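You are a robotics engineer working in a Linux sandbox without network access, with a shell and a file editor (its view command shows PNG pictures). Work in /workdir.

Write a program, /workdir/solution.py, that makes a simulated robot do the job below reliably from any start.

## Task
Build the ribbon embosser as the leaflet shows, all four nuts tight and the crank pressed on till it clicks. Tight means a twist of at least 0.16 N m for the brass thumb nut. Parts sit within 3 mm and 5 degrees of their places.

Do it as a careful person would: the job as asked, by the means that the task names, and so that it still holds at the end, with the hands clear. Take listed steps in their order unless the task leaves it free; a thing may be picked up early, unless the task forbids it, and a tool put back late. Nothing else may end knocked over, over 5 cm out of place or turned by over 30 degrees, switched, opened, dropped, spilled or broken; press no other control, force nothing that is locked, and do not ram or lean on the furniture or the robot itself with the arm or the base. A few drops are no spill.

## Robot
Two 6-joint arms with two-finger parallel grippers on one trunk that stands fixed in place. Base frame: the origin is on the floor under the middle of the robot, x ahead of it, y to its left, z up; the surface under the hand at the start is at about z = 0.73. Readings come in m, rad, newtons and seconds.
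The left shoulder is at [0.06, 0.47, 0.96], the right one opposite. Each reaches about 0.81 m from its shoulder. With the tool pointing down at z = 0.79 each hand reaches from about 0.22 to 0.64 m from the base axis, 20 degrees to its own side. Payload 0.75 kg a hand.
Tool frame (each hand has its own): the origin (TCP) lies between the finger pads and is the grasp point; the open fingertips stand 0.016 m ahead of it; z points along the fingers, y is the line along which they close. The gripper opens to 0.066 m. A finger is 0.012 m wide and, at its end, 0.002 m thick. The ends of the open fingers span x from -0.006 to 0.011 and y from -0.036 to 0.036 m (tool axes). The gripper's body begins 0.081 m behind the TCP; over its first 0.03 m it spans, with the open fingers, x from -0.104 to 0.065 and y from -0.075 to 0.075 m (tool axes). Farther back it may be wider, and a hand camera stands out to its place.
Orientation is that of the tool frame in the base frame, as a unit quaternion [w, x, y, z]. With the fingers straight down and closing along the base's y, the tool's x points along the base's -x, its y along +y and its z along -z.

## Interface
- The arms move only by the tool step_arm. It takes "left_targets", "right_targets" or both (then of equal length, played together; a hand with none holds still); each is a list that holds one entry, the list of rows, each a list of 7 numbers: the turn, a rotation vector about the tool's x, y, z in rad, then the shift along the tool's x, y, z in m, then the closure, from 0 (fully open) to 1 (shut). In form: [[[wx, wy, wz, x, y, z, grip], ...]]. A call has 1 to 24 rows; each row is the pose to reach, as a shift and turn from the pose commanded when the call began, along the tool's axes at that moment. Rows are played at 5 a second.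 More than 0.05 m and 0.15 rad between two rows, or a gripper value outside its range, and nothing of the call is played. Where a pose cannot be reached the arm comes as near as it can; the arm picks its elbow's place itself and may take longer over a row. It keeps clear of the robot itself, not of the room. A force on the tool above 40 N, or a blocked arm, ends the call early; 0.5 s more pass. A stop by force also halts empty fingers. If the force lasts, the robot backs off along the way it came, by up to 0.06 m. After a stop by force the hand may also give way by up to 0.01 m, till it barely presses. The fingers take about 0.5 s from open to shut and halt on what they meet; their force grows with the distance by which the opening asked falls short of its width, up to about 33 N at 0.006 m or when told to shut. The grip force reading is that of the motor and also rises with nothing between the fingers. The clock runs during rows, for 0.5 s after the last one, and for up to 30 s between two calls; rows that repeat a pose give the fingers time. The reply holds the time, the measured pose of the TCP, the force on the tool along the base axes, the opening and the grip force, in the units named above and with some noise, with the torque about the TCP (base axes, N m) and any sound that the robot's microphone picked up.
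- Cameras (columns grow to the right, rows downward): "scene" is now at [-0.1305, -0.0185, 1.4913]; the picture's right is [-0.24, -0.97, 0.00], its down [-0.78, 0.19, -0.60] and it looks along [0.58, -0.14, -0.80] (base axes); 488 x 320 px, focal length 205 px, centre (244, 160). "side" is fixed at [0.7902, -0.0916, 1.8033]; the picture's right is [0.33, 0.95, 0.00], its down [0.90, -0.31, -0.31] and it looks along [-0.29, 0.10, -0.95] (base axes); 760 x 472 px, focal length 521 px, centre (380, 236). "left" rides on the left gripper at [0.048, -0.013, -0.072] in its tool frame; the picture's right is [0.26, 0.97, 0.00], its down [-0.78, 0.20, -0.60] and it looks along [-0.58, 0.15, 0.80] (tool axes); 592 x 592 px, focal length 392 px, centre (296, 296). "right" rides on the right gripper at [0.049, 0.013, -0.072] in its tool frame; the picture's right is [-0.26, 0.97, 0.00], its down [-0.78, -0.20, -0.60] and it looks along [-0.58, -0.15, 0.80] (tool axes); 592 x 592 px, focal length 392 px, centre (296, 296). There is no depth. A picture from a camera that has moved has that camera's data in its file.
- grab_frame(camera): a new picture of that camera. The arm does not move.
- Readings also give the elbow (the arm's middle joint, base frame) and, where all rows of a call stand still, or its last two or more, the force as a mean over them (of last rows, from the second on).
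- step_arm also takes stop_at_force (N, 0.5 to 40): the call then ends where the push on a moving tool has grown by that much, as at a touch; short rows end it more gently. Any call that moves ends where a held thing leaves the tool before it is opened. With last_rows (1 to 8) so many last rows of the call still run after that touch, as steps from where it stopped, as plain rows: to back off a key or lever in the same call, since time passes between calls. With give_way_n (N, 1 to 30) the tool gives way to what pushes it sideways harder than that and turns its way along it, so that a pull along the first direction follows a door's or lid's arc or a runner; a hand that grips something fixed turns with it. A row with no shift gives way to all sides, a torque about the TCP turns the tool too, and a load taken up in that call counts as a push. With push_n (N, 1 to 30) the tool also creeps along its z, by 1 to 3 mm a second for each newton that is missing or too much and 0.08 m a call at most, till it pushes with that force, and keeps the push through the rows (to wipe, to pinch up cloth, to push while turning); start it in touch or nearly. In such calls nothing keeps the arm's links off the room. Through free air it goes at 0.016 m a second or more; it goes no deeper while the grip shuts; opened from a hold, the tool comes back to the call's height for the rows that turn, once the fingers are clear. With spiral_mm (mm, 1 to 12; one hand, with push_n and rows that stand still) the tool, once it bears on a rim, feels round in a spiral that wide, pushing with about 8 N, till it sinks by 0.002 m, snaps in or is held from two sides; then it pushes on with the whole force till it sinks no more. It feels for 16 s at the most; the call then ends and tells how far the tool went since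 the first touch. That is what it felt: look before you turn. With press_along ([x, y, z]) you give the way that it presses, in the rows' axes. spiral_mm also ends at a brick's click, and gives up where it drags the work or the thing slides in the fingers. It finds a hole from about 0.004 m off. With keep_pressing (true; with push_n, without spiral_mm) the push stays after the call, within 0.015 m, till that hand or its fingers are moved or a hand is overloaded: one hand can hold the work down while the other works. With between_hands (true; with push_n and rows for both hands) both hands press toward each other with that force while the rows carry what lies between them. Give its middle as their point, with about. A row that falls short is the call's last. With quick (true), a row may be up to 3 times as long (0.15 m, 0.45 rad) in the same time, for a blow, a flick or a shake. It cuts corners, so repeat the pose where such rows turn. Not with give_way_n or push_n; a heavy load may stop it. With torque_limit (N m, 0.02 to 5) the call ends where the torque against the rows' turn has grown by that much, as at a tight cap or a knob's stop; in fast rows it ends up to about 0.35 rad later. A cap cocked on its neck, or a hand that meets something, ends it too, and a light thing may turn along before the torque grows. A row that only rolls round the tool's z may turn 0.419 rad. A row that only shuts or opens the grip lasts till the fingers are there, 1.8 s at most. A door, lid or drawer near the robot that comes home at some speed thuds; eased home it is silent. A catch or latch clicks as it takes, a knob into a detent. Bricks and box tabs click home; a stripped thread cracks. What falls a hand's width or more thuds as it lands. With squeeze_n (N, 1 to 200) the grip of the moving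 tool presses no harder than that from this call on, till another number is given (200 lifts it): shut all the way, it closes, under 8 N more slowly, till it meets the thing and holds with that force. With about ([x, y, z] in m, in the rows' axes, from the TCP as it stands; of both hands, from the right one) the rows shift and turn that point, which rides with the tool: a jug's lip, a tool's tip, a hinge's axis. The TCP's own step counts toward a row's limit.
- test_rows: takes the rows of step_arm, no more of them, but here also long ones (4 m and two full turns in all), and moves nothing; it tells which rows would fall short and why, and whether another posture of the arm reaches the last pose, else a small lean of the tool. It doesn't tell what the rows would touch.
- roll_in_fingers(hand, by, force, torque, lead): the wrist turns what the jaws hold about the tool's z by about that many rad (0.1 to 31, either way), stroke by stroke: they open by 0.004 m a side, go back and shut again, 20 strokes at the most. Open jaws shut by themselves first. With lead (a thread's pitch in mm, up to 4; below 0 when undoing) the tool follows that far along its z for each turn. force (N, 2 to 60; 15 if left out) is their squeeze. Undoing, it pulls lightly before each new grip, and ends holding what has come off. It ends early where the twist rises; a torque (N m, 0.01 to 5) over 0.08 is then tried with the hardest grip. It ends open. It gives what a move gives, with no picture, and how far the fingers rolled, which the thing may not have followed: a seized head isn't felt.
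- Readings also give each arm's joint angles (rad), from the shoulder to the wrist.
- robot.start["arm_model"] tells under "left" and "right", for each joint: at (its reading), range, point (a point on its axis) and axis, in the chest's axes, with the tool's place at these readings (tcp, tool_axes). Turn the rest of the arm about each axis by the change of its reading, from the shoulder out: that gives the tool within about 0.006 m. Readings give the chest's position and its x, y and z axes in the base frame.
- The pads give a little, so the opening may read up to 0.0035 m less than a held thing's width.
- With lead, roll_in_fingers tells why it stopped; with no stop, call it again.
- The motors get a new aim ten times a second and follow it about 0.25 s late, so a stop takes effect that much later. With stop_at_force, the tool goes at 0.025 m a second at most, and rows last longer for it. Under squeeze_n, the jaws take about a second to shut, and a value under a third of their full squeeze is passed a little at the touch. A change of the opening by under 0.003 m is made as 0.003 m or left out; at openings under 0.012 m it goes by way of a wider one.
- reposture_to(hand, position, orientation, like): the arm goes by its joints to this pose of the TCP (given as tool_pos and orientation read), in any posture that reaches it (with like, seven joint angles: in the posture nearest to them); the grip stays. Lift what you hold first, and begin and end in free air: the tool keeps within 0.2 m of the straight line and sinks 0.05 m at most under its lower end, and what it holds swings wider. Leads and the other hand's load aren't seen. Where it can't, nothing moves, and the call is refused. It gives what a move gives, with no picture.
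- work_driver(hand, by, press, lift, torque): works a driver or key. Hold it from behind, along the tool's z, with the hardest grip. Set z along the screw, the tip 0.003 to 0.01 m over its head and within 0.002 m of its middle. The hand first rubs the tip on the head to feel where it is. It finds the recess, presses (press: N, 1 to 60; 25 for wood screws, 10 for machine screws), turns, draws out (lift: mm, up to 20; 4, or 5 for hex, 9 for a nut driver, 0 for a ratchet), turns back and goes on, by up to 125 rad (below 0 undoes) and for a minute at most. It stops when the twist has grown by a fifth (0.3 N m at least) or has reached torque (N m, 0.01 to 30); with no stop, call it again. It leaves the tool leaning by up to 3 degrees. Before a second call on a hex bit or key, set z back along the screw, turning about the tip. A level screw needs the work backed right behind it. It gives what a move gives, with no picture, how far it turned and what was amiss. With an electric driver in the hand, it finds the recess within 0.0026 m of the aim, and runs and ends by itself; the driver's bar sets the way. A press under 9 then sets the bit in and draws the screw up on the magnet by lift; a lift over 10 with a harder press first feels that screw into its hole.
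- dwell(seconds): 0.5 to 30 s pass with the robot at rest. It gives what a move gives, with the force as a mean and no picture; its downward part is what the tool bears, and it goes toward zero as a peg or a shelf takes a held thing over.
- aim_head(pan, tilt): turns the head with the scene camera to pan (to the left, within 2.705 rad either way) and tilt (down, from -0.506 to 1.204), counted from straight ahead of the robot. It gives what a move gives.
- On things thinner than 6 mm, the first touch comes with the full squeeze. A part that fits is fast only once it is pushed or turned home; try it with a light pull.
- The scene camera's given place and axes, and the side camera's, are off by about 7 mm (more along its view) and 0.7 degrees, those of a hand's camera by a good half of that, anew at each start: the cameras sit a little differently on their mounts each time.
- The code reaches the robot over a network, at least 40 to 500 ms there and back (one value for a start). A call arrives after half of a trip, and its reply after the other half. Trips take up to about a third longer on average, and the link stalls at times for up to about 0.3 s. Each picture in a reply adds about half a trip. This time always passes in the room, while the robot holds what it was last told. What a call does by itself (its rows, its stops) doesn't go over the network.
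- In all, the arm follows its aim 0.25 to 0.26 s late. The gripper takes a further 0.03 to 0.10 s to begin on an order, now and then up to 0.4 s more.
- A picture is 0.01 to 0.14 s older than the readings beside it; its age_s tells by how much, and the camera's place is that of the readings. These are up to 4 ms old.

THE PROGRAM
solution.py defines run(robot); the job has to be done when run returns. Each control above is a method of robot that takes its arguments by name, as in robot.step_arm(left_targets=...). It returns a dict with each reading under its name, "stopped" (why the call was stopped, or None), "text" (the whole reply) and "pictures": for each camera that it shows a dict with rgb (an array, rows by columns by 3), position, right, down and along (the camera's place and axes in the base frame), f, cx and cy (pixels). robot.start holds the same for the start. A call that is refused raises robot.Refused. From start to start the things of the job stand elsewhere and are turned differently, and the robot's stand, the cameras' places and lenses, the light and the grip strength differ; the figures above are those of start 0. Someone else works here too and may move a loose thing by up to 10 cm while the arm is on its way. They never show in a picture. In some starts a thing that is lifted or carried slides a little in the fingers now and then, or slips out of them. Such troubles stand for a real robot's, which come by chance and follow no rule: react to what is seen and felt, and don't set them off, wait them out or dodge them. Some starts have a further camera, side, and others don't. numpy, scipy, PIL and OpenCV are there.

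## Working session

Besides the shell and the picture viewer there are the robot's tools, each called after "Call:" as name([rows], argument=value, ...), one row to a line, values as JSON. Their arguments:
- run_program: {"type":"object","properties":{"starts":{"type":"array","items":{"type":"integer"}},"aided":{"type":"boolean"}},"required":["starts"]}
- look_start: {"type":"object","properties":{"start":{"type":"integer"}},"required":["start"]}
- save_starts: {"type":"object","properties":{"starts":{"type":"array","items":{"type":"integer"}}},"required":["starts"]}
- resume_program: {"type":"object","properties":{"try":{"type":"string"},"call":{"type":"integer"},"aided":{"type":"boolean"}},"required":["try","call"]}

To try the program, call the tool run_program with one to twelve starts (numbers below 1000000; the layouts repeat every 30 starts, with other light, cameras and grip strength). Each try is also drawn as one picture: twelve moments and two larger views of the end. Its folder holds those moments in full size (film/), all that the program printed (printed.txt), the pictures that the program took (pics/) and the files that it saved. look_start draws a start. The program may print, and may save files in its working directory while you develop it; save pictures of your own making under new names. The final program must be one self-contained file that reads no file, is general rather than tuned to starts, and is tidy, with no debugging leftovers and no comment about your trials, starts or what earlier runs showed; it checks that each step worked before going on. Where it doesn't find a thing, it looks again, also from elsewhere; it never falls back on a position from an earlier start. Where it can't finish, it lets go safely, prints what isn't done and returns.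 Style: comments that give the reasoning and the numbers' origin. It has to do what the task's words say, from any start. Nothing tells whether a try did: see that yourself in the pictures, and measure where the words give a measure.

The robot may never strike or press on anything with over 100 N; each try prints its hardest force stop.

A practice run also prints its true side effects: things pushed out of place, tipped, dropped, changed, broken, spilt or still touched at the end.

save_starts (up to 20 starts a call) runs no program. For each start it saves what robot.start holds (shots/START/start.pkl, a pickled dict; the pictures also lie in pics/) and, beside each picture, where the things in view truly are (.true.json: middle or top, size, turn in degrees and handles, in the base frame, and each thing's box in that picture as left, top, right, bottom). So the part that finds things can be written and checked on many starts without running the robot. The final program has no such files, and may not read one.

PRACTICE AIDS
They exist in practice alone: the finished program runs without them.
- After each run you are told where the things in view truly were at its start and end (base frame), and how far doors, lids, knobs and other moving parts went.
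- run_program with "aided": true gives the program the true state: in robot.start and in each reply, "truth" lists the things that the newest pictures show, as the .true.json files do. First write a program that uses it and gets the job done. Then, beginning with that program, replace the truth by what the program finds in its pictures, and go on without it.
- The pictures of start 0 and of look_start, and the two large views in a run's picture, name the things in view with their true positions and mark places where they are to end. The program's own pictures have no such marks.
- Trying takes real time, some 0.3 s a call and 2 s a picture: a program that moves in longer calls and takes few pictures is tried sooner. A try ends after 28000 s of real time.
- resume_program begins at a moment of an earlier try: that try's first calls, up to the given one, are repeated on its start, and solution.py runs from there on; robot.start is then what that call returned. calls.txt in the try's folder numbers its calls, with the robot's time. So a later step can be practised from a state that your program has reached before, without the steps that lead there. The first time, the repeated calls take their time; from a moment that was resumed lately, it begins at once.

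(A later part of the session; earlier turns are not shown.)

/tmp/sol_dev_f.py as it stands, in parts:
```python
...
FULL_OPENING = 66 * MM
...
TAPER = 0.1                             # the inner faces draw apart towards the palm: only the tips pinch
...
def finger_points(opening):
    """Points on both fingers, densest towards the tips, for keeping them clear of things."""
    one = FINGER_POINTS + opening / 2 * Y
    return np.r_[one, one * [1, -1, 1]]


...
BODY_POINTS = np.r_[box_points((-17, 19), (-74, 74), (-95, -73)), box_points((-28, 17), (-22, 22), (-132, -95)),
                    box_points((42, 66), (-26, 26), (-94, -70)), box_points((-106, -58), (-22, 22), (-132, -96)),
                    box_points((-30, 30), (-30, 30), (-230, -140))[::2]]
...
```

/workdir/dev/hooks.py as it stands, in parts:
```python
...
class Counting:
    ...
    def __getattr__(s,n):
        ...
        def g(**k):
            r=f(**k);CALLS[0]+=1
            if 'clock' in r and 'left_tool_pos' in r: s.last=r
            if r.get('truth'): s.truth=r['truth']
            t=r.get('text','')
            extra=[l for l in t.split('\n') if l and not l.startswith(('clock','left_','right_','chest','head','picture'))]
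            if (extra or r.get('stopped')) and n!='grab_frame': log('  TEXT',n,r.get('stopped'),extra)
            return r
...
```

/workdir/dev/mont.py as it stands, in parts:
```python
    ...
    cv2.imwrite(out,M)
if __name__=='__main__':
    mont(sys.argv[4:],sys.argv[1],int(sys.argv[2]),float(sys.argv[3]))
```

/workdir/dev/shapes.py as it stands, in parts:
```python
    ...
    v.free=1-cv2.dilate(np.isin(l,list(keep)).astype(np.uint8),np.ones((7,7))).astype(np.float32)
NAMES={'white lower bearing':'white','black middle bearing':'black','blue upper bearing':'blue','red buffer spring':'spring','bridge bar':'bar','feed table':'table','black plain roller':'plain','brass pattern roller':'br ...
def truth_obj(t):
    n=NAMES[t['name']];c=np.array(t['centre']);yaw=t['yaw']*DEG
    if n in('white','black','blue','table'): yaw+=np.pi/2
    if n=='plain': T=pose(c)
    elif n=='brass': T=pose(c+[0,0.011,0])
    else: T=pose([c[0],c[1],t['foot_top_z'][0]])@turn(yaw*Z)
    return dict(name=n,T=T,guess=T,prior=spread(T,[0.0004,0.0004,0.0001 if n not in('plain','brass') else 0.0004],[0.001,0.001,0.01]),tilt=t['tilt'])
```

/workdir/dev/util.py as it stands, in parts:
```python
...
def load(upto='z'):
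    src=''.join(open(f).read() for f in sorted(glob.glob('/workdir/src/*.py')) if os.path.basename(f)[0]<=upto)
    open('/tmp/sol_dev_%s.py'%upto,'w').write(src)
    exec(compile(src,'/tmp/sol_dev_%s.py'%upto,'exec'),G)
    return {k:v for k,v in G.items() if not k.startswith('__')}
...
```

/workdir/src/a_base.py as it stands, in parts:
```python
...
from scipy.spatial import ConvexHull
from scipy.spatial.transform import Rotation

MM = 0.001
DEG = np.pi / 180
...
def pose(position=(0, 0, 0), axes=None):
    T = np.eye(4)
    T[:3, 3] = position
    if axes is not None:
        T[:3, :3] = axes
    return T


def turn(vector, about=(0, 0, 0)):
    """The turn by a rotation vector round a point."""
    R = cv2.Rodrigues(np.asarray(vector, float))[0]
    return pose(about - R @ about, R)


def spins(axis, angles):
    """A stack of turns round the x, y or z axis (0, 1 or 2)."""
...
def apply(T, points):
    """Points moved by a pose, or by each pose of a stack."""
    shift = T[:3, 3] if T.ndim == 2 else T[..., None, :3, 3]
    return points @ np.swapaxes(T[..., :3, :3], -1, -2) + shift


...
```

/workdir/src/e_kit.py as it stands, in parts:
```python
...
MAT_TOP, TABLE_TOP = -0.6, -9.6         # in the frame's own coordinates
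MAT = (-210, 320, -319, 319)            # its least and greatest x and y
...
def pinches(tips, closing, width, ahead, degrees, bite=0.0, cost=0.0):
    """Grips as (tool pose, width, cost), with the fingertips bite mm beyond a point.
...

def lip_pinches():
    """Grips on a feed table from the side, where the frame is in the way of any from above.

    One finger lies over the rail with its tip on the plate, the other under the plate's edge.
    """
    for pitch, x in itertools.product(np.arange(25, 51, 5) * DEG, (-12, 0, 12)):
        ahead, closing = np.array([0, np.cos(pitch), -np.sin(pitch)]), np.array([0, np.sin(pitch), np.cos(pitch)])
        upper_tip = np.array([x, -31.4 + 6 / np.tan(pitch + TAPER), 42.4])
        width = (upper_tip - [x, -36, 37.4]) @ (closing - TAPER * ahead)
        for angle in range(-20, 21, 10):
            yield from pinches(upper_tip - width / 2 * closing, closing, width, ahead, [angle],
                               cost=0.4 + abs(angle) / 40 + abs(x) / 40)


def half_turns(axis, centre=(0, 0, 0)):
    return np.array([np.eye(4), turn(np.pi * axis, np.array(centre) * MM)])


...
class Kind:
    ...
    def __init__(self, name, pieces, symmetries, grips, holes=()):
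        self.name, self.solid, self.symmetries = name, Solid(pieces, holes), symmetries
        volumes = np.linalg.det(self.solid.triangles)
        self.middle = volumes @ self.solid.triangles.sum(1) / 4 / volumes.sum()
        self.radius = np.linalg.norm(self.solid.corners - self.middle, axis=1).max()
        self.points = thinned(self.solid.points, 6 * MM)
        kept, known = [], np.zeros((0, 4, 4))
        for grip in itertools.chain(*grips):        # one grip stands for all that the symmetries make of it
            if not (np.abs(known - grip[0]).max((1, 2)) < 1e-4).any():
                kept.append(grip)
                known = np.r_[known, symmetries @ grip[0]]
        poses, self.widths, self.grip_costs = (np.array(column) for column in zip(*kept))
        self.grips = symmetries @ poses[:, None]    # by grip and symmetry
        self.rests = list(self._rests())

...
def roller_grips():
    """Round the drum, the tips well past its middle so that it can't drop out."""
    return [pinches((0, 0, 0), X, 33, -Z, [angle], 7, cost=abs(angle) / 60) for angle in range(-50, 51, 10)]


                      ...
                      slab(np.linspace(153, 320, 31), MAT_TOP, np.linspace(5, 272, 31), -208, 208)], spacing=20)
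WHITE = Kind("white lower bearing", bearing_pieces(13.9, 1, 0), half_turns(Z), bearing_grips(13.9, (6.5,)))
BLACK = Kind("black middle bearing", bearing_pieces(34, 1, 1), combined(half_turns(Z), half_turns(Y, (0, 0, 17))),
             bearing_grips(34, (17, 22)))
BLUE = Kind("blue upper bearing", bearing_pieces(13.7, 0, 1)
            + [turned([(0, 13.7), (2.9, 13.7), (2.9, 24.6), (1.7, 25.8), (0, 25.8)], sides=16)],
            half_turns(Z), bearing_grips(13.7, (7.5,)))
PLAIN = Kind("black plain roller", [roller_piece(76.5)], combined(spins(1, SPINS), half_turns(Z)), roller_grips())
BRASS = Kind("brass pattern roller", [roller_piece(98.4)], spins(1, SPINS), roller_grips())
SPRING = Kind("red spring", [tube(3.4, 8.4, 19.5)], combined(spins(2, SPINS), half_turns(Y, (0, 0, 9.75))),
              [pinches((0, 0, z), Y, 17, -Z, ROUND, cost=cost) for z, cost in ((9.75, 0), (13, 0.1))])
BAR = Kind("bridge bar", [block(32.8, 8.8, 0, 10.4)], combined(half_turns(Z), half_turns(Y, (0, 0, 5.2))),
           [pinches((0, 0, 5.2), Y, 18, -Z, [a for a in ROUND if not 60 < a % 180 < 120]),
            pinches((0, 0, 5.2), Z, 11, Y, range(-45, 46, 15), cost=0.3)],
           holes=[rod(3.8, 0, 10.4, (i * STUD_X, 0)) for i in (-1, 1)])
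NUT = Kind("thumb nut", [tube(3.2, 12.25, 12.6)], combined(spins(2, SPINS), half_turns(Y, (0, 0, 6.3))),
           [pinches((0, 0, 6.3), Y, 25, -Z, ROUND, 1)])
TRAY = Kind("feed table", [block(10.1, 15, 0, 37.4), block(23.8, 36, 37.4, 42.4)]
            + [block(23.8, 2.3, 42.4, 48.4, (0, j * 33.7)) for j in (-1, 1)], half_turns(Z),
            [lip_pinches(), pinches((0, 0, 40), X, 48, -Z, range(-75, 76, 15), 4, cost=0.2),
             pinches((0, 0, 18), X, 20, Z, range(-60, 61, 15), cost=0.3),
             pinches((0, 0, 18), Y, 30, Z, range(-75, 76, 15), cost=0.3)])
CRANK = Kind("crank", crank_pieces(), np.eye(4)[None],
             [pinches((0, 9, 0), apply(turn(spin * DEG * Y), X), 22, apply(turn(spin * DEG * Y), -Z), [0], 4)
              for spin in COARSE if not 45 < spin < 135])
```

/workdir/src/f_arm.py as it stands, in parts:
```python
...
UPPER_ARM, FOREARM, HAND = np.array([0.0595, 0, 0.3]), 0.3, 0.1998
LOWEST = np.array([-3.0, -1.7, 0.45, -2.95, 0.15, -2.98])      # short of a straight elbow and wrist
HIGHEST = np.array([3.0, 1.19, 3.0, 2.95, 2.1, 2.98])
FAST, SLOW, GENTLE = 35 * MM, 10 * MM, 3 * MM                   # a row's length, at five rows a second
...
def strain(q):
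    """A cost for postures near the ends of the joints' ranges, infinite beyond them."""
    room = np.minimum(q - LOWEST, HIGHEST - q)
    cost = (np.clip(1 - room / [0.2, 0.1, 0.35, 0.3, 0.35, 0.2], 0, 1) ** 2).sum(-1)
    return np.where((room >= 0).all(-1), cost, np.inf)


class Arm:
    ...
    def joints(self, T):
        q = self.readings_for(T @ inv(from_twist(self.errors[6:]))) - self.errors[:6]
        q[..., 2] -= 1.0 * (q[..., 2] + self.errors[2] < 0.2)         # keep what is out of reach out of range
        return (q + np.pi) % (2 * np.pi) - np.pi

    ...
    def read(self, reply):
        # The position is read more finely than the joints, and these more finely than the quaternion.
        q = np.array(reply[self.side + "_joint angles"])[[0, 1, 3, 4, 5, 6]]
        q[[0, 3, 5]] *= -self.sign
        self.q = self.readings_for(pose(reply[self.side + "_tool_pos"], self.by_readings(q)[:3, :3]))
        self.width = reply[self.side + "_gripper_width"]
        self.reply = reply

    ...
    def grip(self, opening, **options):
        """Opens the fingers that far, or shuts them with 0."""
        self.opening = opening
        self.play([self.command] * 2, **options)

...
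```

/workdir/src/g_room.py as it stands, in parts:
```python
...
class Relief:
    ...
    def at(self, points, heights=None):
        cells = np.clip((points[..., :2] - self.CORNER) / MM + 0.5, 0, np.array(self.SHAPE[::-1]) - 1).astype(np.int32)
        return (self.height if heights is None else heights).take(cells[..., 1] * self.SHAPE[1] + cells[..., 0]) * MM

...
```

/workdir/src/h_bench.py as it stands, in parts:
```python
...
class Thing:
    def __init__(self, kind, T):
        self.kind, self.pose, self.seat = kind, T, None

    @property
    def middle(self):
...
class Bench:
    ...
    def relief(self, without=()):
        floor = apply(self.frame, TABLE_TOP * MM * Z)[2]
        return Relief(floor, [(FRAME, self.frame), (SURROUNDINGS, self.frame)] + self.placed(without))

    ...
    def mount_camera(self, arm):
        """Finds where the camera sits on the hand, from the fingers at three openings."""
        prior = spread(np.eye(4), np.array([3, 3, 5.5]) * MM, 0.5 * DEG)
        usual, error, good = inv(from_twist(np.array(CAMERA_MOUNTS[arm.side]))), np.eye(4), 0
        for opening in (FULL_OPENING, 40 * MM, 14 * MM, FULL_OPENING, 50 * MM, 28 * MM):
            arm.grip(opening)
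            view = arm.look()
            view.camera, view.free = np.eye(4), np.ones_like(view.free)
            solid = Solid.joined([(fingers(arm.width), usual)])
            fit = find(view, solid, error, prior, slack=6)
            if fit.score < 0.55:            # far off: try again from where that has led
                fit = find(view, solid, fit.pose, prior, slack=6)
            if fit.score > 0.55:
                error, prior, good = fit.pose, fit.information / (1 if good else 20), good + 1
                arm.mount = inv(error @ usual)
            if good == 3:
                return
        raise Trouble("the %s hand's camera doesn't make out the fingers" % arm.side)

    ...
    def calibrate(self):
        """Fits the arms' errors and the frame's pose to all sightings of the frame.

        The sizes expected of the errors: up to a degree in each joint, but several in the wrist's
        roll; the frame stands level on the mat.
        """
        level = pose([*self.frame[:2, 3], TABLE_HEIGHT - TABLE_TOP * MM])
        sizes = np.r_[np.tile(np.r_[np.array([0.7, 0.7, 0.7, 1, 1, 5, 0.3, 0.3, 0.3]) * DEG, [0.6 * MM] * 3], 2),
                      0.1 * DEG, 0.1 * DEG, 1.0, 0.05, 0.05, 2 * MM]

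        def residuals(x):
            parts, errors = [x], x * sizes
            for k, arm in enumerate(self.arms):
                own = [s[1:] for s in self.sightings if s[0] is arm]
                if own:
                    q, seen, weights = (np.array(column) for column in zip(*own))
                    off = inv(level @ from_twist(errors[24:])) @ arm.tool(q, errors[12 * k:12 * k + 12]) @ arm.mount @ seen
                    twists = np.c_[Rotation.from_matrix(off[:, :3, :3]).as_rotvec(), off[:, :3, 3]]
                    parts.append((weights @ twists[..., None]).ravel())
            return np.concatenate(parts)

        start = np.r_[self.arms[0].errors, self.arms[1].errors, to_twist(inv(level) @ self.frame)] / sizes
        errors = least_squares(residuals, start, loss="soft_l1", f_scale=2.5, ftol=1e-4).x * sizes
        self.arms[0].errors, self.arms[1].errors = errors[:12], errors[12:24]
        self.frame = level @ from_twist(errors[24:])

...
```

```bash
cd /workdir; cat > src/i_plan.py <<'E'


# ---------------------------------------------------------------- choosing arms and grips
# Most seats can only be reached with the hand leaning, and some parts lie on their sides or beyond
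# the reach of the arm that has to fit them. So a part may be set down on the way and gripped anew.

APPROACH = 55 * MM          # the empty hand comes and goes along its fingers, from this far
WIDE, NARROW = 15 * MM, 7 * MM      # how much wider than a part the fingers open, to take it and to leave it
STOPOVER_COST = 2.0


class Station:
    """A pose at which a part is taken or left; way leads from there into free air."""

    def __init__(self, T, way, cost=0.0, gap=WIDE):
        self.pose, self.way, self.cost, self.gap = T, way, cost, gap


def reach_costs(arm, kind, station):
    """By grip and symmetry: how hard it is for the arm to work at a station; infinite if it can't."""
    tools = station.pose @ kind.grips
    costs = np.full(tools.shape[:2], np.inf)
    wrists = tools[..., :3, 3] - HAND * tools[..., :3, 2]
    hopeful = (tools[..., 2, 2] < -0.1) & (np.linalg.norm(wrists - arm.shoulder[:3, 3], axis=-1) < 0.61)
    tools = tools[hopeful]
    q = arm.joints(np.array([tools, tools @ pose(-APPROACH * Z), pose(station.way) @ tools]))
    smooth = np.abs(q - q[0]).max((0, 2)) < 0.9
    # An upright hand is the surest, and a leaning one sees more with its camera on top.
    costs[hopeful] = (np.where(smooth, strain(q).max(0), np.inf) + 0.8 * (1 + tools[:, 2, 2])
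                      + 0.15 * np.maximum(-tools[:, 2, 0], 0))
    return costs


def squeeze_costs(relief, tools, width, station):
    """For each tool pose: a cost for little room round the hand at a station, infinite for none."""
    empty = tools[:, None] @ np.array([pose(-back * Z) for back in APPROACH * np.linspace(0, 1, 7) ** 1.5])
    loaded = np.array([pose(share * station.way) for share in np.linspace(0, 1, 8) ** 1.5]) @ tools[:, None]
    costs = np.zeros(len(tools))
    for path, opening in ((empty, min(width + station.gap, FULL_OPENING)), (loaded, width)):
        points = finger_points(opening)
        room = relief.room(path, points, 0).min(1)
        costs += np.where((room > 0) & (relief.room(path, BODY_POINTS, 1).min(1) > 0), 0, np.inf)
        costs += 0.15 * np.clip(1 - room / (3 * MM), 0, 1) + 0.2 * (relief.room(path, BODY_POINTS, 2).min(1) < 0)
        costs += 0.25 * (relief.room(path, points[points[:, 2] < 5 * MM], 1).min(1) < 0)
    return costs


def lift_off(kind, T):
    return Station(T, (10 * MM + 0.2 * kind.radius) * Z)


def stopovers(frame, relief, kind, count=220):
    """Free places on the mat for a part to rest, those first that lie between the two arms."""
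    x, y, yaw = np.array(list(itertools.product(range(MAT[0] + 25, 130, 20), range(MAT[2] + 25, MAT[3] - 20, 20),
                                                np.arange(0, 360, 15) * DEG))).T
    poses = spins(2, yaw)
    poses[:, :3, 3] = np.c_[x, y, np.full(len(x), MAT_TOP)] * MM
    poses = frame @ poses @ kind.rests[0]
    order = np.argsort(np.abs(poses[:, 1, 3]) + poses[:, 0, 3] / 2 + 0.15 * np.random.default_rng(0).random(len(x)))
    poses = poses[order[:4000]]
    points, level = apply(poses, kind.points), apply(frame, MAT_TOP * MM * Z)[2]
    flat = (np.abs(relief.at(points) - level) < 2 * MM) & (relief.at(points, relief.grown[2]) < level + 14 * MM)
    return [lift_off(kind, T) for T in poses[flat.all(1)][:count]]


def plan(arms, relief, thing, goals, stops=()):
    """The cheapest chain of moves that takes a thing to one of the goals.

    Returns its cost and its first move: (arm, grip in the part's frame, width, the station that it
    goes to, the tool's pose there). Room is costly to check, so it is only checked for chains that
    would otherwise be the best.
    """
    kind = thing.kind
    stations = [lift_off(kind, thing.pose), *stops, *goals]
    first_goal = 1 + len(stops)
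    variants = np.array([[reach_costs(arm, kind, station) for arm in arms] for station in stations], np.float32)
    costs = variants.min(-1) + (kind.grip_costs + thing.setbacks) / 2        # by station, arm and grip
    checked = {}
    while True:
        to_go = np.array([np.inf] * first_goal + [goal.cost for goal in goals])
        for _ in range(3):
            arrive = costs + to_go[:, None, None]
            arrive[0] = np.inf
            leave = (costs[:first_goal] + arrive.min(0)).reshape(first_goal, -1)
            to_go[:first_goal] = leave.min(1) + STOPOVER_COST
        if not np.isfinite(to_go[0]):
            return np.inf, None
        chain, here = [], 0
        while here < first_goal:
            a, g = np.unravel_index(leave[here].argmin(), costs.shape[1:])
            chain += [(here, a, g), (int(arrive[:, a, g].argmin()), a, g)]
            here = chain[-1][0]
        unchecked = [key for key in chain if key not in checked]
        if not unchecked:
            return to_go[0] - STOPOVER_COST, (arms[chain[0][1]], kind.grips[chain[0][2], checked[chain[0]]], chain[0][2],
                                              stations[chain[1][0]], kind.grips[chain[1][2], checked[chain[1]]])
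        for key in unchecked:
            station, g, own = stations[key[0]], key[2], variants[key]
            possible = np.isfinite(own)
            before = own.min()
            own[possible] += squeeze_costs(relief, station.pose @ kind.grips[g, possible], kind.widths[g], station)
            checked[key] = own.argmin()
            costs[key] += own.min() - before
E
python3 - <<'E'
import re
p='/workdir/src/e_kit.py';s=open(p).read()
s=s.replace("""            if not (np.abs(known - grip[0]).max((1, 2)) < 1e-4).any():
""","""            clear = cdist(apply(grip[0], BODY_POINTS), self.points).min() > 12 * MM
            if clear and not (np.abs(known - grip[0]).max((1, 2)) < 1e-4).any():
""")
open(p,'w').write(s)
p='/workdir/src/a_base.py';s=open(p).read()
s=s.replace("from scipy.spatial.transform","from scipy.spatial.distance import cdist\nfrom scipy.spatial.transform")
open(p,'w').write(s)
p='/workdir/src/h_bench.py';s=open(p).read()
s=s.replace("""        self.kind, self.pose, self.seat = kind, T, None
""","""        self.kind, self.pose, self.seat = kind, T, None
        self.setbacks = np.zeros(len(kind.grips))       # by grip: a cost for having failed
""")
s=s.replace("""        The sizes expected of the errors: up to a degree in each joint, but several in the wrist's
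        roll; the frame stands level on the mat.""","""        The sizes expected of the errors: a degree or so in the arm's joints and several in the
        wrist's; the frame stands level on the mat.""")
s=s.replace("np.array([0.7, 0.7, 0.7, 1, 1, 5, 0.3, 0.3, 0.3])","np.array([1.2, 0.8, 0.8, 3, 2, 5, 0.3, 0.3, 0.3])")
s=s.replace("if fit.score < 0.55: ","if fit.score < 0.55: ").replace("            if fit.score > 0.55:\n","            if fit.score > 0.48:\n")
open(p,'w').write(s)
p='/workdir/dev/hooks.py';s=open(p).read()
s=s.replace("if l and not l.startswith(","if l and 'joints allow a turn' not in l and not l.startswith(")
open(p,'w').write(s)
E
cat > dev/t_plan.py <<'E'
import sys;sys.path.insert(0,'/workdir/dev')
from util import *
globals().update(load('i'))
K={'white lower bearing':WHITE,'black middle bearing':BLACK,'blue upper bearing':BLUE,'red buffer spring':SPRING,'bridge bar':BAR,'feed table':TRAY,'black plain roller':PLAIN,'brass pattern roller':BRASS,'brass thumb nut':NUT,'embosser crank':CRANK}
class R: pass
def mkbench(n,rng):
    r=R();r.start=pickle.load(open('/workdir/shots/%d/start.pkl'%n,'rb'))
    b=Bench(r);tr=json.load(open('/workdir/shots/%d/pics/000_scene.true.json'%n))
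    tr=tr['things'] if isinstance(tr,dict) else tr
    c=[t for t in tr if t['name']=='black plain roller'][0]['centre']
    b.frame=pose([c[0]+.006,c[1]-.212,.7396])
    for t in tr:
        k=K.get(t['name'])
        if k is None: continue
        c=np.array(t['centre']);yaw=t['yaw']*DEG+(np.pi/2 if k in(WHITE,BLACK,BLUE,TRAY,BAR) else 0)
        if k is PLAIN:T=pose(c)
        elif k is BRASS:T=pose(c+[0,.011,0])
        else:
            rest=min(k.rests,key=lambda T:abs(np.arccos(np.clip(T[2,2],-1,1))/DEG-t['tilt'])+rng.random()*3)
            T=pose([c[0],c[1],max(.73,t['foot_top_z'][0]+.001) if t['tilt']>5 else t['foot_top_z'][0]])@turn(yaw*Z)@rest
            if T[2,3]<.76 and 5<t['tilt']<40: T=pose([0,0,.004])@T
        b.things.append(Thing(k,T))
    return b
def seat(x,y,z): return pose(np.array([x,y,z])*MM)
STEPS=[(WHITE,[seat(0,j*62,24.9) for j in(1,-1)],107.8,(0,10,20)),(PLAIN,[seat(0,0,38.5)],113,(0,3)),(BLACK,[seat(0,j*62,38.8) for j in(1,-1)],107.8,(0,8,16)),
 (BRASS,[seat(0,0,72.4)],113,(0,3)),(BLUE,[seat(0,j*62,72.8) for j in(1,-1)],107.8,(0,5,10,16)),(SPRING,[seat(0,j*62,86.5) for j in(1,-1)],107.8,(0,4,8)),
 (BAR,[seat(0,j*62,107.8) for j in(1,-1)],131.1,(0,6)),(NUT,[seat(i*24,j*62,118.2) for i in(1,-1) for j in(1,-1)],131.1,(0,)),(TRAY,[seat(i*46.1,0,10.7) for i in(1,-1)],24.1,(0,4))]
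if __name__=='__main__':
  for k in K.values(): print(k.name,k.grips.shape[:2],len(k.rests),end='; ')
  print()
  for n in map(int,sys.argv[1:]):
    b=mkbench(n,np.random.default_rng(n));out=[];t0=time.time()
    for kind,seats,entry,drops in STEPS:
        for S in seats:
            cand=[t for t in b.things if t.kind is kind and t.seat is None]
            if not cand: b.things.append(Thing(kind,None));b.things[-1].seat=S;continue
            res=[]
            for t in cand:
                rel=b.relief([t]);goals=[Station(pose(d*MM*Z)@b.frame@S,((entry+10-d)*MM-S[2,3])*Z,d/25,NARROW) for d in drops]
                c,m=plan(b.arms,rel,t,goals)
                if c>STOPOVER_COST+1: c,m=plan(b.arms,rel,t,goals,stopovers(b.frame,rel,kind))
                res.append((c,m,t,goals))
            c,m,t,goals=min(res,key=lambda r:r[0]);t.seat=S
            if m is None: out.append('%s:FAIL'%kind.name.split()[-1][:3]);continue
            tool=m[3].pose@m[4]
            out.append('%s%.1f%s%d%s'%(kind.name[:3],c,m[0].side[0].upper(),np.arccos(-tool[2,2])/DEG,'*' if m[3] not in goals else 'd%d'%drops[goals.index(m[3])] if goals.index(m[3]) else ''))
    print(n,(b.frame[:2,3]*1e3).round(),'%.0fs'%(time.time()-t0),' '.join(out),flush=True)
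E
export OMP_NUM_THREADS=1; python3 dev/t_plan.py 24 0 22 27
```

```text
white lower bearing (62, 2) 4; black middle bearing (67, 4) 3; blue upper bearing (62, 2) 6; red spring (54, 48) 2; bridge bar (20, 4) 2; feed table (211, 2) 4; black plain roller (11, 48) 1; brass pattern roller (21, 24) 1; thumb nut (18, 48) 2; crank (38, 1) 8; 
24 [457. -50.] 5s whi1.2L50 whi3.2L0* bla0.9L31d3 bla0.6L19 bla0.4R0 bra0.4L31 blu0.7L19d5 blu0.5R0d5 red0.5L19d4 red0.3R0d4 bri0.5R19 bri0.0R0 thu0.1R19 thu0.0R0 fee1.8R43 fee1.6R52
0 [557.   0.] 7s whi1.3L40d10 whi3.2L0* bla1.0L31d3 bla0.6L29 bla3.2L50* bra0.6L31 blu0.9L29d10 blu2.9L0* red0.7L29d8 red0.7R29d8 bri2.5R19* bri1.2R29 thu0.3L29 thu0.3R29 tab:FAIL fee5.7R52*
22 [557.  50.] 8s whi1.8L29d20 whi3.3L0* bla0.8L31d3 bla0.6L19 bla1.3R40 bra0.1L30 blu0.7L19d5 blu3.1L0* red0.5L19d4 red3.3L0* bri0.1L19 bri1.2L50 thu1.2L40 thu0.5R40 tab:FAIL tab:FAIL
27 [ 557. -150.] 6s whi3.2L0* whi3.2L10* bla3.3L12* bla0.7R19 bla0.6R19 rol:FAIL blu1.1R19d10 blu2.5L0* red0.5R19d4 red0.9R29d8 bri0.3R19 bri1.2R10 thu0.3R19 thu0.0R10 tab:FAIL fee1.6R52
```

```bash
cd /workdir; cat > dev/t_plan2.py <<'E'
from t_plan import *
def verified(b,rel,kind,st):
    out=np.zeros((2,len(kind.grips)))
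    for a,arm in enumerate(b.arms):
        v=reach_costs(arm,kind,st)
        for g in range(len(v)):
            p=np.isfinite(v[g])
            if p.any(): v[g,p]+=squeeze_costs(rel,st.pose@kind.grips[g,p],kind.widths[g],st)
        out[a]=v.min(1)
    return out
if __name__=='__main__':
  for n in map(int,sys.argv[1:]):
    b=mkbench(n,np.random.default_rng(n))
    b.things=[t for t in b.things if t.kind is TRAY]
    for kind,seats,entry,drops in STEPS[:-1]:
        for S in seats: b.things.append(Thing(kind,None));b.things[-1].seat=S
    for t in b.things[:2]:
        rel=b.relief([t]);v=verified(b,rel,TRAY,lift_off(TRAY,t.pose))
        print(n,'tray',t.middle*1e3,t.pose[2,2].round(2),[(np.flatnonzero(np.isfinite(x)),x.min().round(1)) for x in v])
    for S in STEPS[-1][1]:
      for d in (0,4):
        v=verified(b,rel,TRAY,Station(pose(d*MM*Z)@b.frame@S,(34.1-10.7-d)*MM*Z,0,NARROW))
        print(' seat',S[0,3],d,[(np.flatnonzero(np.isfinite(x)),x.min().round(1)) for x in v])
E
export OMP_NUM_THREADS=1; cd dev; python3 t_plan2.py 22 0
```

```text
22 tray [ 647.   -105.    767.92] 1.0 [(array([], dtype=int64), np.float64(inf)), (array([  2,   3,  30,  31,  32,  33,  40,  41,  43,  50,  51,  60,  61,  62,  63,  70,  71,  72,  73,  80,  81,  90,  91,  92,  93, 100, 101, 102, 110, 111, 120, 121,
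       122, 130, 131, 132, 140, 150, 152, 160, 162, 170]), np.float64(0.2))]
22 tray [ 716.   -254.    767.92] 1.0 [(array([], dtype=int64), np.float64(inf)), (array([], dtype=int64), np.float64(inf))]
 seat 0.0461 0 [(array([], dtype=int64), np.float64(inf)), (array([], dtype=int64), np.float64(inf))]
 seat 0.0461 4 [(array([], dtype=int64), np.float64(inf)), (array([], dtype=int64), np.float64(inf))]
 seat -0.0461 0 [(array([ 18,  19,  26,  27,  28,  29,  48,  49,  56,  57,  58,  59,  78,  79,  86,  87,  88,  89, 108, 109, 116, 117, 118, 119, 138, 139, 147, 148, 149, 168, 169, 177,
       178, 179]), np.float64(0.3)), (array([  0,   1,   2,   3,  10,  11,  30,  31,  32,  33,  40,  41,  60,  61,  62,  63,  70,  71,  90,  91,  92, 100, 101, 120, 122, 130, 150, 151, 152, 160, 161]), np.float64(0.3))]
 seat -0.0461 4 [(array([ 18,  19,  26,  27,  28,  29,  48,  49,  56,  57,  58,  59,  78,  79,  86,  87,  88,  89, 108, 109, 116, 117, 118, 119, 138, 139, 146, 147, 148, 149, 168, 169,
       177, 178, 179]), np.float64(0.3)), (array([  0,   1,   2,   3,  10,  11,  30,  31,  32,  33,  40,  41,  60,  61,  62,  63,  70,  71,  90,  91,  92, 100, 101, 120, 122, 130, 150, 151, 152, 160, 161]), np.float64(0.3))]
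0 tray [ 607.   -377.    758.92] 1.0 [(array([], dtype=int64), np.float64(inf)), (array([  2,   3,  12,  13,  22,  23,  30,  31,  32,  33,  34,  35,  40,  41,  42,  43,  45,  50,  51,  52,  53,  60,  61,  62,  63,  64,  65,  68,  69,  70,  71,  72,
        73,  74,  75,  78,  79,  80,  81,  82,  83,  86,  88,  89,  90,  91,  92,  93,  94,  95,  98,  99, 100, 101, 102, 103, 104, 105, 106, 108, 109, 110, 111, 112,
       113, 114, 115, 116, 117, 118, 119, 120, 121, 122, 123, 124, 125, 126, 128, 129, 130, 131, 132, 133, 134, 135, 136, 137, 138, 139, 140, 141, 142, 143, 144, 145,
       146, 147, 148, 149, 150, 151, 152, 153, 154, 155, 156, 157, 158, 159, 160, 161, 162, 163, 164, 165, 166, 167, 168, 169, 170, 171, 172, 173, 174, 175, 176, 177,
       178, 179, 182, 184, 185, 186, 187, 188, 189, 190]), np.float64(0.0))]
0 tray [ 677.   -366.    749.43] 0.34 [(array([], dtype=int64), np.float64(inf)), (array([], dtype=int64), np.float64(inf))]
 seat 0.0461 0 [(array([], dtype=int64), np.float64(inf)), (array([], dtype=int64), np.float64(inf))]
 seat 0.0461 4 [(array([], dtype=int64), np.float64(inf)), (array([], dtype=int64), np.float64(inf))]
 seat -0.0461 0 [(array([ 18,  19,  26,  27,  28,  29,  48,  49,  56,  57,  58,  59,  78,  79,  86,  87,  88,  89, 108, 109, 116, 117, 118, 119, 138, 139, 147, 148, 149, 169, 177, 179]), np.float64(0.3)), (array([  0,   1,   2,   3,  10,  11,  30,  31,  32,  33,  40,  41,  60,  61,  62,  63,  70,  71,  90,  91,  92,  93, 100, 101, 120, 121, 122, 130, 131, 150, 152, 160]), np.float64(0.3))]
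 seat -0.0461 4 [(array([ 18,  19,  26,  27,  28,  29,  48,  49,  56,  57,  58,  59,  78,  79,  86,  87,  88,  89, 108, 109, 116, 117, 118, 119, 138, 139, 147, 148, 149, 169, 177, 179]), np.float64(0.3)), (array([  0,   1,   2,   3,  10,  11,  30,  31,  32,  33,  40,  41,  60,  61,  62,  63,  70,  71,  90,  91,  92,  93, 100, 101, 120, 121, 122, 130, 131, 150, 152, 160]), np.float64(0.3))]
```

```bash
cd /workdir; python3 - <<'E'
p='/workdir/src/e_kit.py';s=open(p).read()
a=s.index("def lip_pinches");b=s.index("def half_turns")
s=s[:a]+'''def table_grips():
    """A feed table is gripped by a rail, for the frame is in the way of any grip across it."""
    # From the side: one finger lies over the rail, its tip nearly on the plate, the other under the plate's edge.
    for pitch, x, angle in itertools.product(np.array([24, 30, 37, 45, 52]) * DEG, (-20, -11, 0, 11, 20),
                                             (-45, -30, -20, -15, -8, 0, 8, 15, 20, 30, 45)):
        ahead, closing = np.array([0, np.cos(pitch), -np.sin(pitch)]), np.array([0, np.sin(pitch), np.cos(pitch)])
        beyond = min(5.5 / np.sin(pitch + TAPER) - 4.9 * abs(np.sin(angle * DEG)), 8)     # past the rail's inner edge
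        width = np.array([0, 4.6, 11]) @ closing
        if x * angle >= 0 or abs(x) < 20 or abs(angle) < 25:
            yield pinches(np.array([x, -31.4, 48.4]) - width / 2 * closing + beyond * ahead, closing, width, ahead, [angle],
                          cost=0.3 + abs(angle) / 80 + abs(x) / 60 + abs(pitch - 37 * DEG))
    # From above by the rail's two faces, or right across; and, for one that has tipped, by the plate or the foot.
    for x, angle in itertools.product((-15, 0, 15), range(-60, 61, 15)):
        yield pinches((x, 33.7, 43.2 + 4.9 * abs(np.sin(angle * DEG))), Y, 4.6, -Z, [angle], cost=0.8 + abs(angle) / 120)
    yield pinches((0, 0, 40), X, 48, -Z, range(-75, 76, 15), 4, cost=0.2)
    yield pinches((17, 0, 39.9), Z, 5, -X, range(-45, 46, 15), cost=0.6)
    yield pinches((0, 0, 15), X, 20, Z, range(-60, 61, 15), cost=0.4)
    yield pinches((0, 0, 15), Y, 30, Z, range(-75, 76, 15), cost=0.4)


'''+s[b:]
a=s.index("            [lip_pinches(), pinches((0, 0, 40)");b=s.index("CRANK = Kind")
s=s[:a].rstrip()+" table_grips())\n"+s[b:]
s=s.replace("""    return [pinches((0, 0, 0), X, 33, -Z, [angle], 7, cost=abs(angle) / 60) for angle in range(-50, 51, 10)]""",
"""    return [pinches((0, y, 0), X, 33, -Z, [angle], bite, cost=abs(angle) / 60 + cost) for angle in range(-50, 51, 10)
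            for y, bite, cost in ((0, 7, 0), (0, 3.5, 0.4), (15, 3.5, 0.8))]""")
open(p,'w').write(s)
p='/workdir/src/i_plan.py';s=open(p).read()
s=s.replace("WIDE, NARROW = 15 * MM, 7 * MM      # how much wider than a part the fingers open, to take it and to leave it",
"GAPS = (20 * MM, 13 * MM, 7 * MM)   # how much wider than a part the fingers open, where there is room")
s=s.replace("""    def __init__(self, T, way, cost=0.0, gap=WIDE):
        self.pose, self.way, self.cost, self.gap = T, way, cost, gap
""","""    def __init__(self, T, way, cost=0.0):
        self.pose, self.way, self.cost = T, way, cost
""")
a=s.index("def squeeze_costs");b=s.index("def lift_off")
s=s[:a]+'''def approach(tools):
    return tools[..., None, :, :] @ np.array([pose(-back * Z) for back in APPROACH * np.linspace(0, 1, 7) ** 1.5])


def squeeze_costs(relief, tools, width, station):
    """For each tool pose: a cost for little room round the hand at a station, infinite for none."""
    loaded = np.array([pose(share * station.way) for share in np.linspace(0, 1, 8) ** 1.5]) @ tools[:, None]
    costs = 0.3 * (relief.room(approach(tools), finger_points(min(width + GAPS[1], FULL_OPENING)), 0).min(1) < 0)
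    for path, opening in ((approach(tools), width + GAPS[2]), (loaded, width)):
        points = finger_points(opening)
        room = relief.room(path, points, 0).min(1)
        costs += np.where((room > 0) & (relief.room(path, BODY_POINTS, 1).min(1) > 0), 0, np.inf)
        costs += 0.15 * np.clip(1 - room / (3 * MM), 0, 1) + 0.2 * (relief.room(path, BODY_POINTS, 2).min(1) < 0)
        costs += 0.25 * (relief.room(path, points[points[:, 2] < 5 * MM], 1).min(1) < 0)
    return costs


'''+s[b:]
s=s.replace('''def stopovers(frame, relief, kind, count=220):
    """Free places on the mat for a part to rest, those first that lie between the two arms."""
''','''def stopovers(frame, relief, thing, count=150):
    """Free places on the mat for a part to rest, upright or as it lies, chiefly between the two arms."""
    kind = thing.kind
''')
a=s.index("    poses = frame @ poses @ kind.rests[0]");b=s.index("def plan(")
s=s[:a]+'''    poses = frame @ poses
    order = np.argsort(np.abs(poses[:, 1, 3]) + poses[:, 0, 3] / 2 + 0.2 * np.random.default_rng(0).random(len(x)))
    lying = np.argmax([(kind.symmetries[:, :3, :3] @ rest[2, :3] @ thing.pose[2, :3]).max() for rest in kind.rests])
    stops, level = [], apply(frame, MAT_TOP * MM * Z)[2]
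    for rest in {0, lying}:
        places = poses[order[:4000]] @ kind.rests[rest]
        points = apply(places, kind.points)
        free = (np.abs(relief.at(points) - level) < 2 * MM) & (relief.at(points, relief.grown[2]) < level + 14 * MM)
        stops += [lift_off(kind, T, 1.0 * (rest > 0)) for T in places[free.all(1)][:count // (3 if rest else 1)]]
    return stops


'''+s[b:]
s=s.replace('''def lift_off(kind, T):
    return Station(T, (10 * MM + 0.2 * kind.radius) * Z)''','''def lift_off(kind, T, cost=0.0):
    return Station(T, (10 * MM + 0.15 * kind.radius) * Z, cost)''')
s=s.replace("""        to_go = np.array([np.inf] * first_goal + [goal.cost for goal in goals])
        for _ in range(3):
            arrive = costs + to_go[:, None, None]
""","""        to_go = np.array([np.inf] * first_goal + [0] * len(goals))
        for _ in range(3):
            arrive = costs + (to_go + fees)[:, None, None]
""")
s=s.replace("    checked = {}\n","    fees, checked = np.array([station.cost for station in stations]), {}\n")
open(p,'w').write(s)
p='/workdir/src/f_arm.py';s=open(p).read()
s=s.replace("HIGHEST = np.array([3.0, 1.19,","HIGHEST = np.array([3.0, 1.205,")
open(p,'w').write(s)
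E
sed -i 's/,d\/25,NARROW)/,d\/25)/; s/stopovers(b.frame,rel,kind)/stopovers(b.frame,rel,t)/' dev/t_plan.py; sed -i 's/,0,NARROW)/,0)/' dev/t_plan2.py
export OMP_NUM_THREADS=1; cd dev; time python3 -c "
from util import *
load('i')"; python3 t_plan.py 0 22 27 14 17 23 1 8 | cut -c1-330
```

```text
white lower bearing (62, 2) 4; black middle bearing (67, 4) 3; blue upper bearing (62, 2) 6; red spring (54, 48) 2; bridge bar (20, 4) 2; feed table (609, 2) 4; black plain roller (43, 48) 1; brass pattern roller (63, 24) 1; thumb nut (18, 48) 2; crank (38, 1) 8; 
0 [557.   0.] 11s whi1.3L40d10 whi3.2L0* bla1.0L31d3 bla0.6L29 bla3.2L50* bra0.5L31 blu0.9L29d10 blu2.9L0* red0.7L29d8 red0.7R29d8 bri2.5R19* bri0.5R29 thu0.3L29 thu0.3R29 tab:FAIL fee4.4R58*
22 [557.  50.] 11s whi1.8L29d20 whi3.3L0* bla0.8L31d3 bla0.6L19 bla1.3R40 bra0.1L30 blu0.7L19d5 blu3.1L0* red0.5L19d4 red3.3L0* bri0.1L19 bri1.2L50 thu1.0L40 thu0.5R40 tab:FAIL fee1.6R29
27 [ 557. -150.] 9s whi3.2L0* whi3.2L10* bla2.9L12* bla0.7R19 bla0.6R19 bra3.5L21* blu1.1R19d10 blu2.5L0* red0.5R19d4 red0.9R29d8 bri0.3R19 bri1.1R10 thu0.3R19 thu0.0R10 fee4.3R14* fee1.5R29
14 [557.   0.] 9s whi1.7L40d10 whi3.2L0* bla1.0L31d3 bla0.7L29 bla2.6L0* bra0.5L31 blu0.9L29d10 blu2.9L0* red0.7L29d8 red0.7R29d8 bri0.3L29 bri0.3R29 thu1.4R50 thu0.3R29 tab:FAIL fee1.0R14
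17 [557.   0.] 9s whi1.3L40d10 whi1.2R50 bla1.0L31d3 bla0.6L29 bla3.7L50* bra0.5L31 blu1.0L29d10 blu1.5R19d5 red0.7L29d8 red0.7R29d8 bri0.3L29 bri0.3R29 thu1.4R50 thu0.2R29 tab:FAIL fee1.1R14
23 [557.   0.] 9s whi1.4L40d10 whi3.3L0* bla1.0L31d3 bla0.6L29 bla2.6L0* bra0.6L31 blu0.9L29d10 blu0.9R29d10 red0.7L29d8 red0.7R29d8 bri2.3R0* bri0.3R29 thu1.4R50 thu0.3R29 tab:FAIL fee1.3R55
1 [ 557. -100.] 9s whi2.0R29d20 whi3.2L9* bla2.7L7* bla0.6R40 bla0.6R40 bra2.8L12* blu0.9R29d10 blu0.5R10d5 red0.8R29d8 red0.3R10d4 bri0.5R29 bri0.0R10 thu0.4R29 thu0.1R19 tab:FAIL fee1.0R14
8 [ 507. -100.] 6s whi1.5R19d20 whi2.3R40d20 bla2.6L7* bla1.2R29 bla3.5L40* bra1.8L48d3 blu1.2R19d5 blu2.5L0* red0.5R19d4 red2.3L0* bri0.2R19 bri0.4R10 thu0.1R19 thu0.0R10 fee1.6R53 fee1.0R14
real	0m0.973s
user	0m0.909s
sys	0m0.052s
```

```bash
cd /workdir/dev; cat > t_far.py <<'E'
from t_plan import *
n=int(sys.argv[1])
b=mkbench(n,np.random.default_rng(n));b.things=[]
for kind,seats,entry,drops in STEPS[:-1]:
    for S in seats: b.things.append(Thing(kind,None));b.things[-1].seat=S
rel=b.relief();S=b.frame@STEPS[-1][1][0]
pts=finger_points(0.018)
for arm in b.arms:
  rows=[]
  for pitch,x,angle,bey,drop in itertools.product(np.arange(15,56,2.5)*DEG,(11,15,18,21,23),np.arange(-30,31,2.5),(4,7),(0,4)):
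    ahead, closing = np.array([0, np.cos(pitch), -np.sin(pitch)]), np.array([0, np.sin(pitch), np.cos(pitch)])
    beyond = min(5.5 / np.sin(pitch + TAPER) - 4.9 * abs(np.sin(angle * DEG)), bey)
    width = np.array([0, 4.6, 11]) @ closing
    for k,(g,w,_) in enumerate(pinches(np.array([x*-arm.sign, -31.4, 48.4]) - width / 2 * closing + beyond * ahead, closing, width, ahead, [angle])):
        T=pose(drop*MM*Z)@S@(turn(np.pi*Z) if arm.sign>0 else np.eye(4))@g
        rows.append((pitch/DEG,x,angle,bey,drop,k,T))
  T=np.array([r[-1] for r in rows]);q=arm.joints(T)
  room=rel.room(T,pts,0);body=rel.room(T,BODY_POINTS,1)
  ok=(room>0)&(body>0)&(q[:,2]>0.3)
  print(arm.side,ok.sum())
  for k in [k for k in np.argsort(q[:,1]) if ok[k]][:8]: print('  ',np.array(rows[k][:6]),q[k],(room[k]*1e3).round(1),(body[k]*1e3).round(1))
E
export OMP_NUM_THREADS=1; python3 t_far.py 0; python3 t_far.py 22;python3 t_far.py 1; python3 -c "
import pickle
s=pickle.load(open('/workdir/shots/0/start.pkl','rb'));print(s['arm_model']['left']['range'])"
```

```text
left 172
   [15. 23. 15.  4.  4.  1.] [-0.43  1.26  0.82 -1.69  0.84  0.53] 24.8 1.7
   [17.5 23.  12.5  4.   4.   1. ] [-0.43  1.28  0.74 -1.56  0.86  0.41] 28.1 6.4
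   [25. 23. 10.  4.  4.  1.] [-0.43  1.28  0.64 -1.3   0.87  0.19] 33.8 20.5
   [15.  21.  12.5  4.   4.   1. ] [-0.43  1.29  0.76 -1.62  0.88  0.46] 25.1 2.1
   [17.5 23.  12.5  4.   0.   1. ] [-0.43  1.29  0.73 -1.56  0.86  0.41] 24.1 2.4
   [25. 23. 10.  4.  0.  1.] [-0.43  1.29  0.63 -1.3   0.87  0.19] 29.8 16.5
   [22.5 23.  10.   4.   4.   1. ] [-0.43  1.29  0.65 -1.36  0.88  0.24] 32.6 15.8
   [17.5 18.  10.   4.   4.   1. ] [-0.42  1.29  0.7  -1.51  0.91  0.37] 28.4 6.8
right 95
   [ 25.  23. -10.   4.   4.   0.] [ 0.43  1.28  0.64  1.29  0.87 -0.19] 33.8 0.8
   [27.5 21.  -7.5  4.   4.   0. ] [ 0.43  1.32  0.52  1.18  0.94 -0.07] 34.2 4.6
   [17.5 15.  -7.5  4.   4.   0. ] [ 0.42  1.33  0.63  1.46  0.95 -0.31] 28.6 2.5
   [25.  21.  -7.5  4.   4.   0. ] [ 0.43  1.33  0.54  1.25  0.94 -0.12] 34.0 1.5
   [20.  18.  -7.5  4.   4.   0. ] [ 0.42  1.33  0.59  1.39  0.95 -0.24] 30.8 5.6
   [27.5 21.  -7.5  4.   0.   0. ] [ 0.43  1.33  0.51  1.18  0.93 -0.07] 30.2 0.6
   [30.  23.  -7.5  4.   4.   0. ] [0.44 1.34 0.46 1.09 0.95 0.01] 34.5 7.7
   [32.5 23.  -7.5  4.   4.   0. ] [0.44 1.34 0.43 1.02 0.96 0.07] 34.9 10.7
left 694
   [37.5 23.   7.5  4.   4.   1. ] [-0.38  1.17  0.73 -1.    0.94  0.05] 35.7 29.1
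   [25. 23. 10.  4.  4.  1.] [-0.35  1.17  0.87 -1.37  0.92  0.36] 33.8 20.5
   [35.  23.   7.5  4.   4.   1. ] [-0.37  1.17  0.75 -1.07  0.94  0.1 ] 35.3 36.6
   [15. 23. 15.  4.  4.  1.] [-0.35  1.18  1.   -1.72  0.92  0.64] 24.8 1.7
   [37.5 23.   7.5  4.   0.   1. ] [-0.38  1.18  0.73 -1.    0.94  0.05] 31.7 25.1
   [32.5 23.   7.5  4.   4.   1. ] [-0.37  1.18  0.76 -1.13  0.94  0.16] 34.9 34.8
   [25. 23. 10.  4.  0.  1.] [-0.35  1.18  0.86 -1.37  0.91  0.37] 29.8 16.5
   [35.  23.   7.5  4.   0.   1. ] [-0.37  1.18  0.74 -1.07  0.94  0.11] 31.3 32.6
right 0
left 0
right 1243
   [37.5 23.  -7.5  4.   4.   0. ] [ 0.3   1.08  0.91  1.05  0.96 -0.19] 35.7 8.3
   [37.5 23.  -7.5  4.   0.   0. ] [ 0.3   1.09  0.91  1.06  0.96 -0.2 ] 31.7 4.3
   [35.  23.  -7.5  4.   4.   0. ] [ 0.29  1.09  0.92  1.12  0.97 -0.24] 35.3 13.7
   [35.  23.  -7.5  7.   4.   0. ] [ 0.3   1.1   0.91  1.12  0.97 -0.24] 33.5 3.4
   [35.  23.  -7.5  4.   0.   0. ] [ 0.29  1.1   0.92  1.12  0.97 -0.25] 31.3 9.7
   [32.5 23.  -7.5  4.   4.   0. ] [ 0.28  1.1   0.93  1.18  0.98 -0.29] 34.9 10.7
   [32.5 23.  -7.5  7.   4.   0. ] [ 0.29  1.11  0.92  1.18  0.98 -0.29] 33.3 0.3
   [ 25.  23. -10.   4.   4.   0.] [ 0.27  1.11  1.01  1.39  0.97 -0.47] 33.8 0.8
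[[-3.05433, 3.05433], [-1.81514, 1.22173], [0.0, 0.0], [0.03491, 3.10669], [-3.05433, 3.05433], [-1.8326, 2.19911], [-3.05433, 3.05433]]
```

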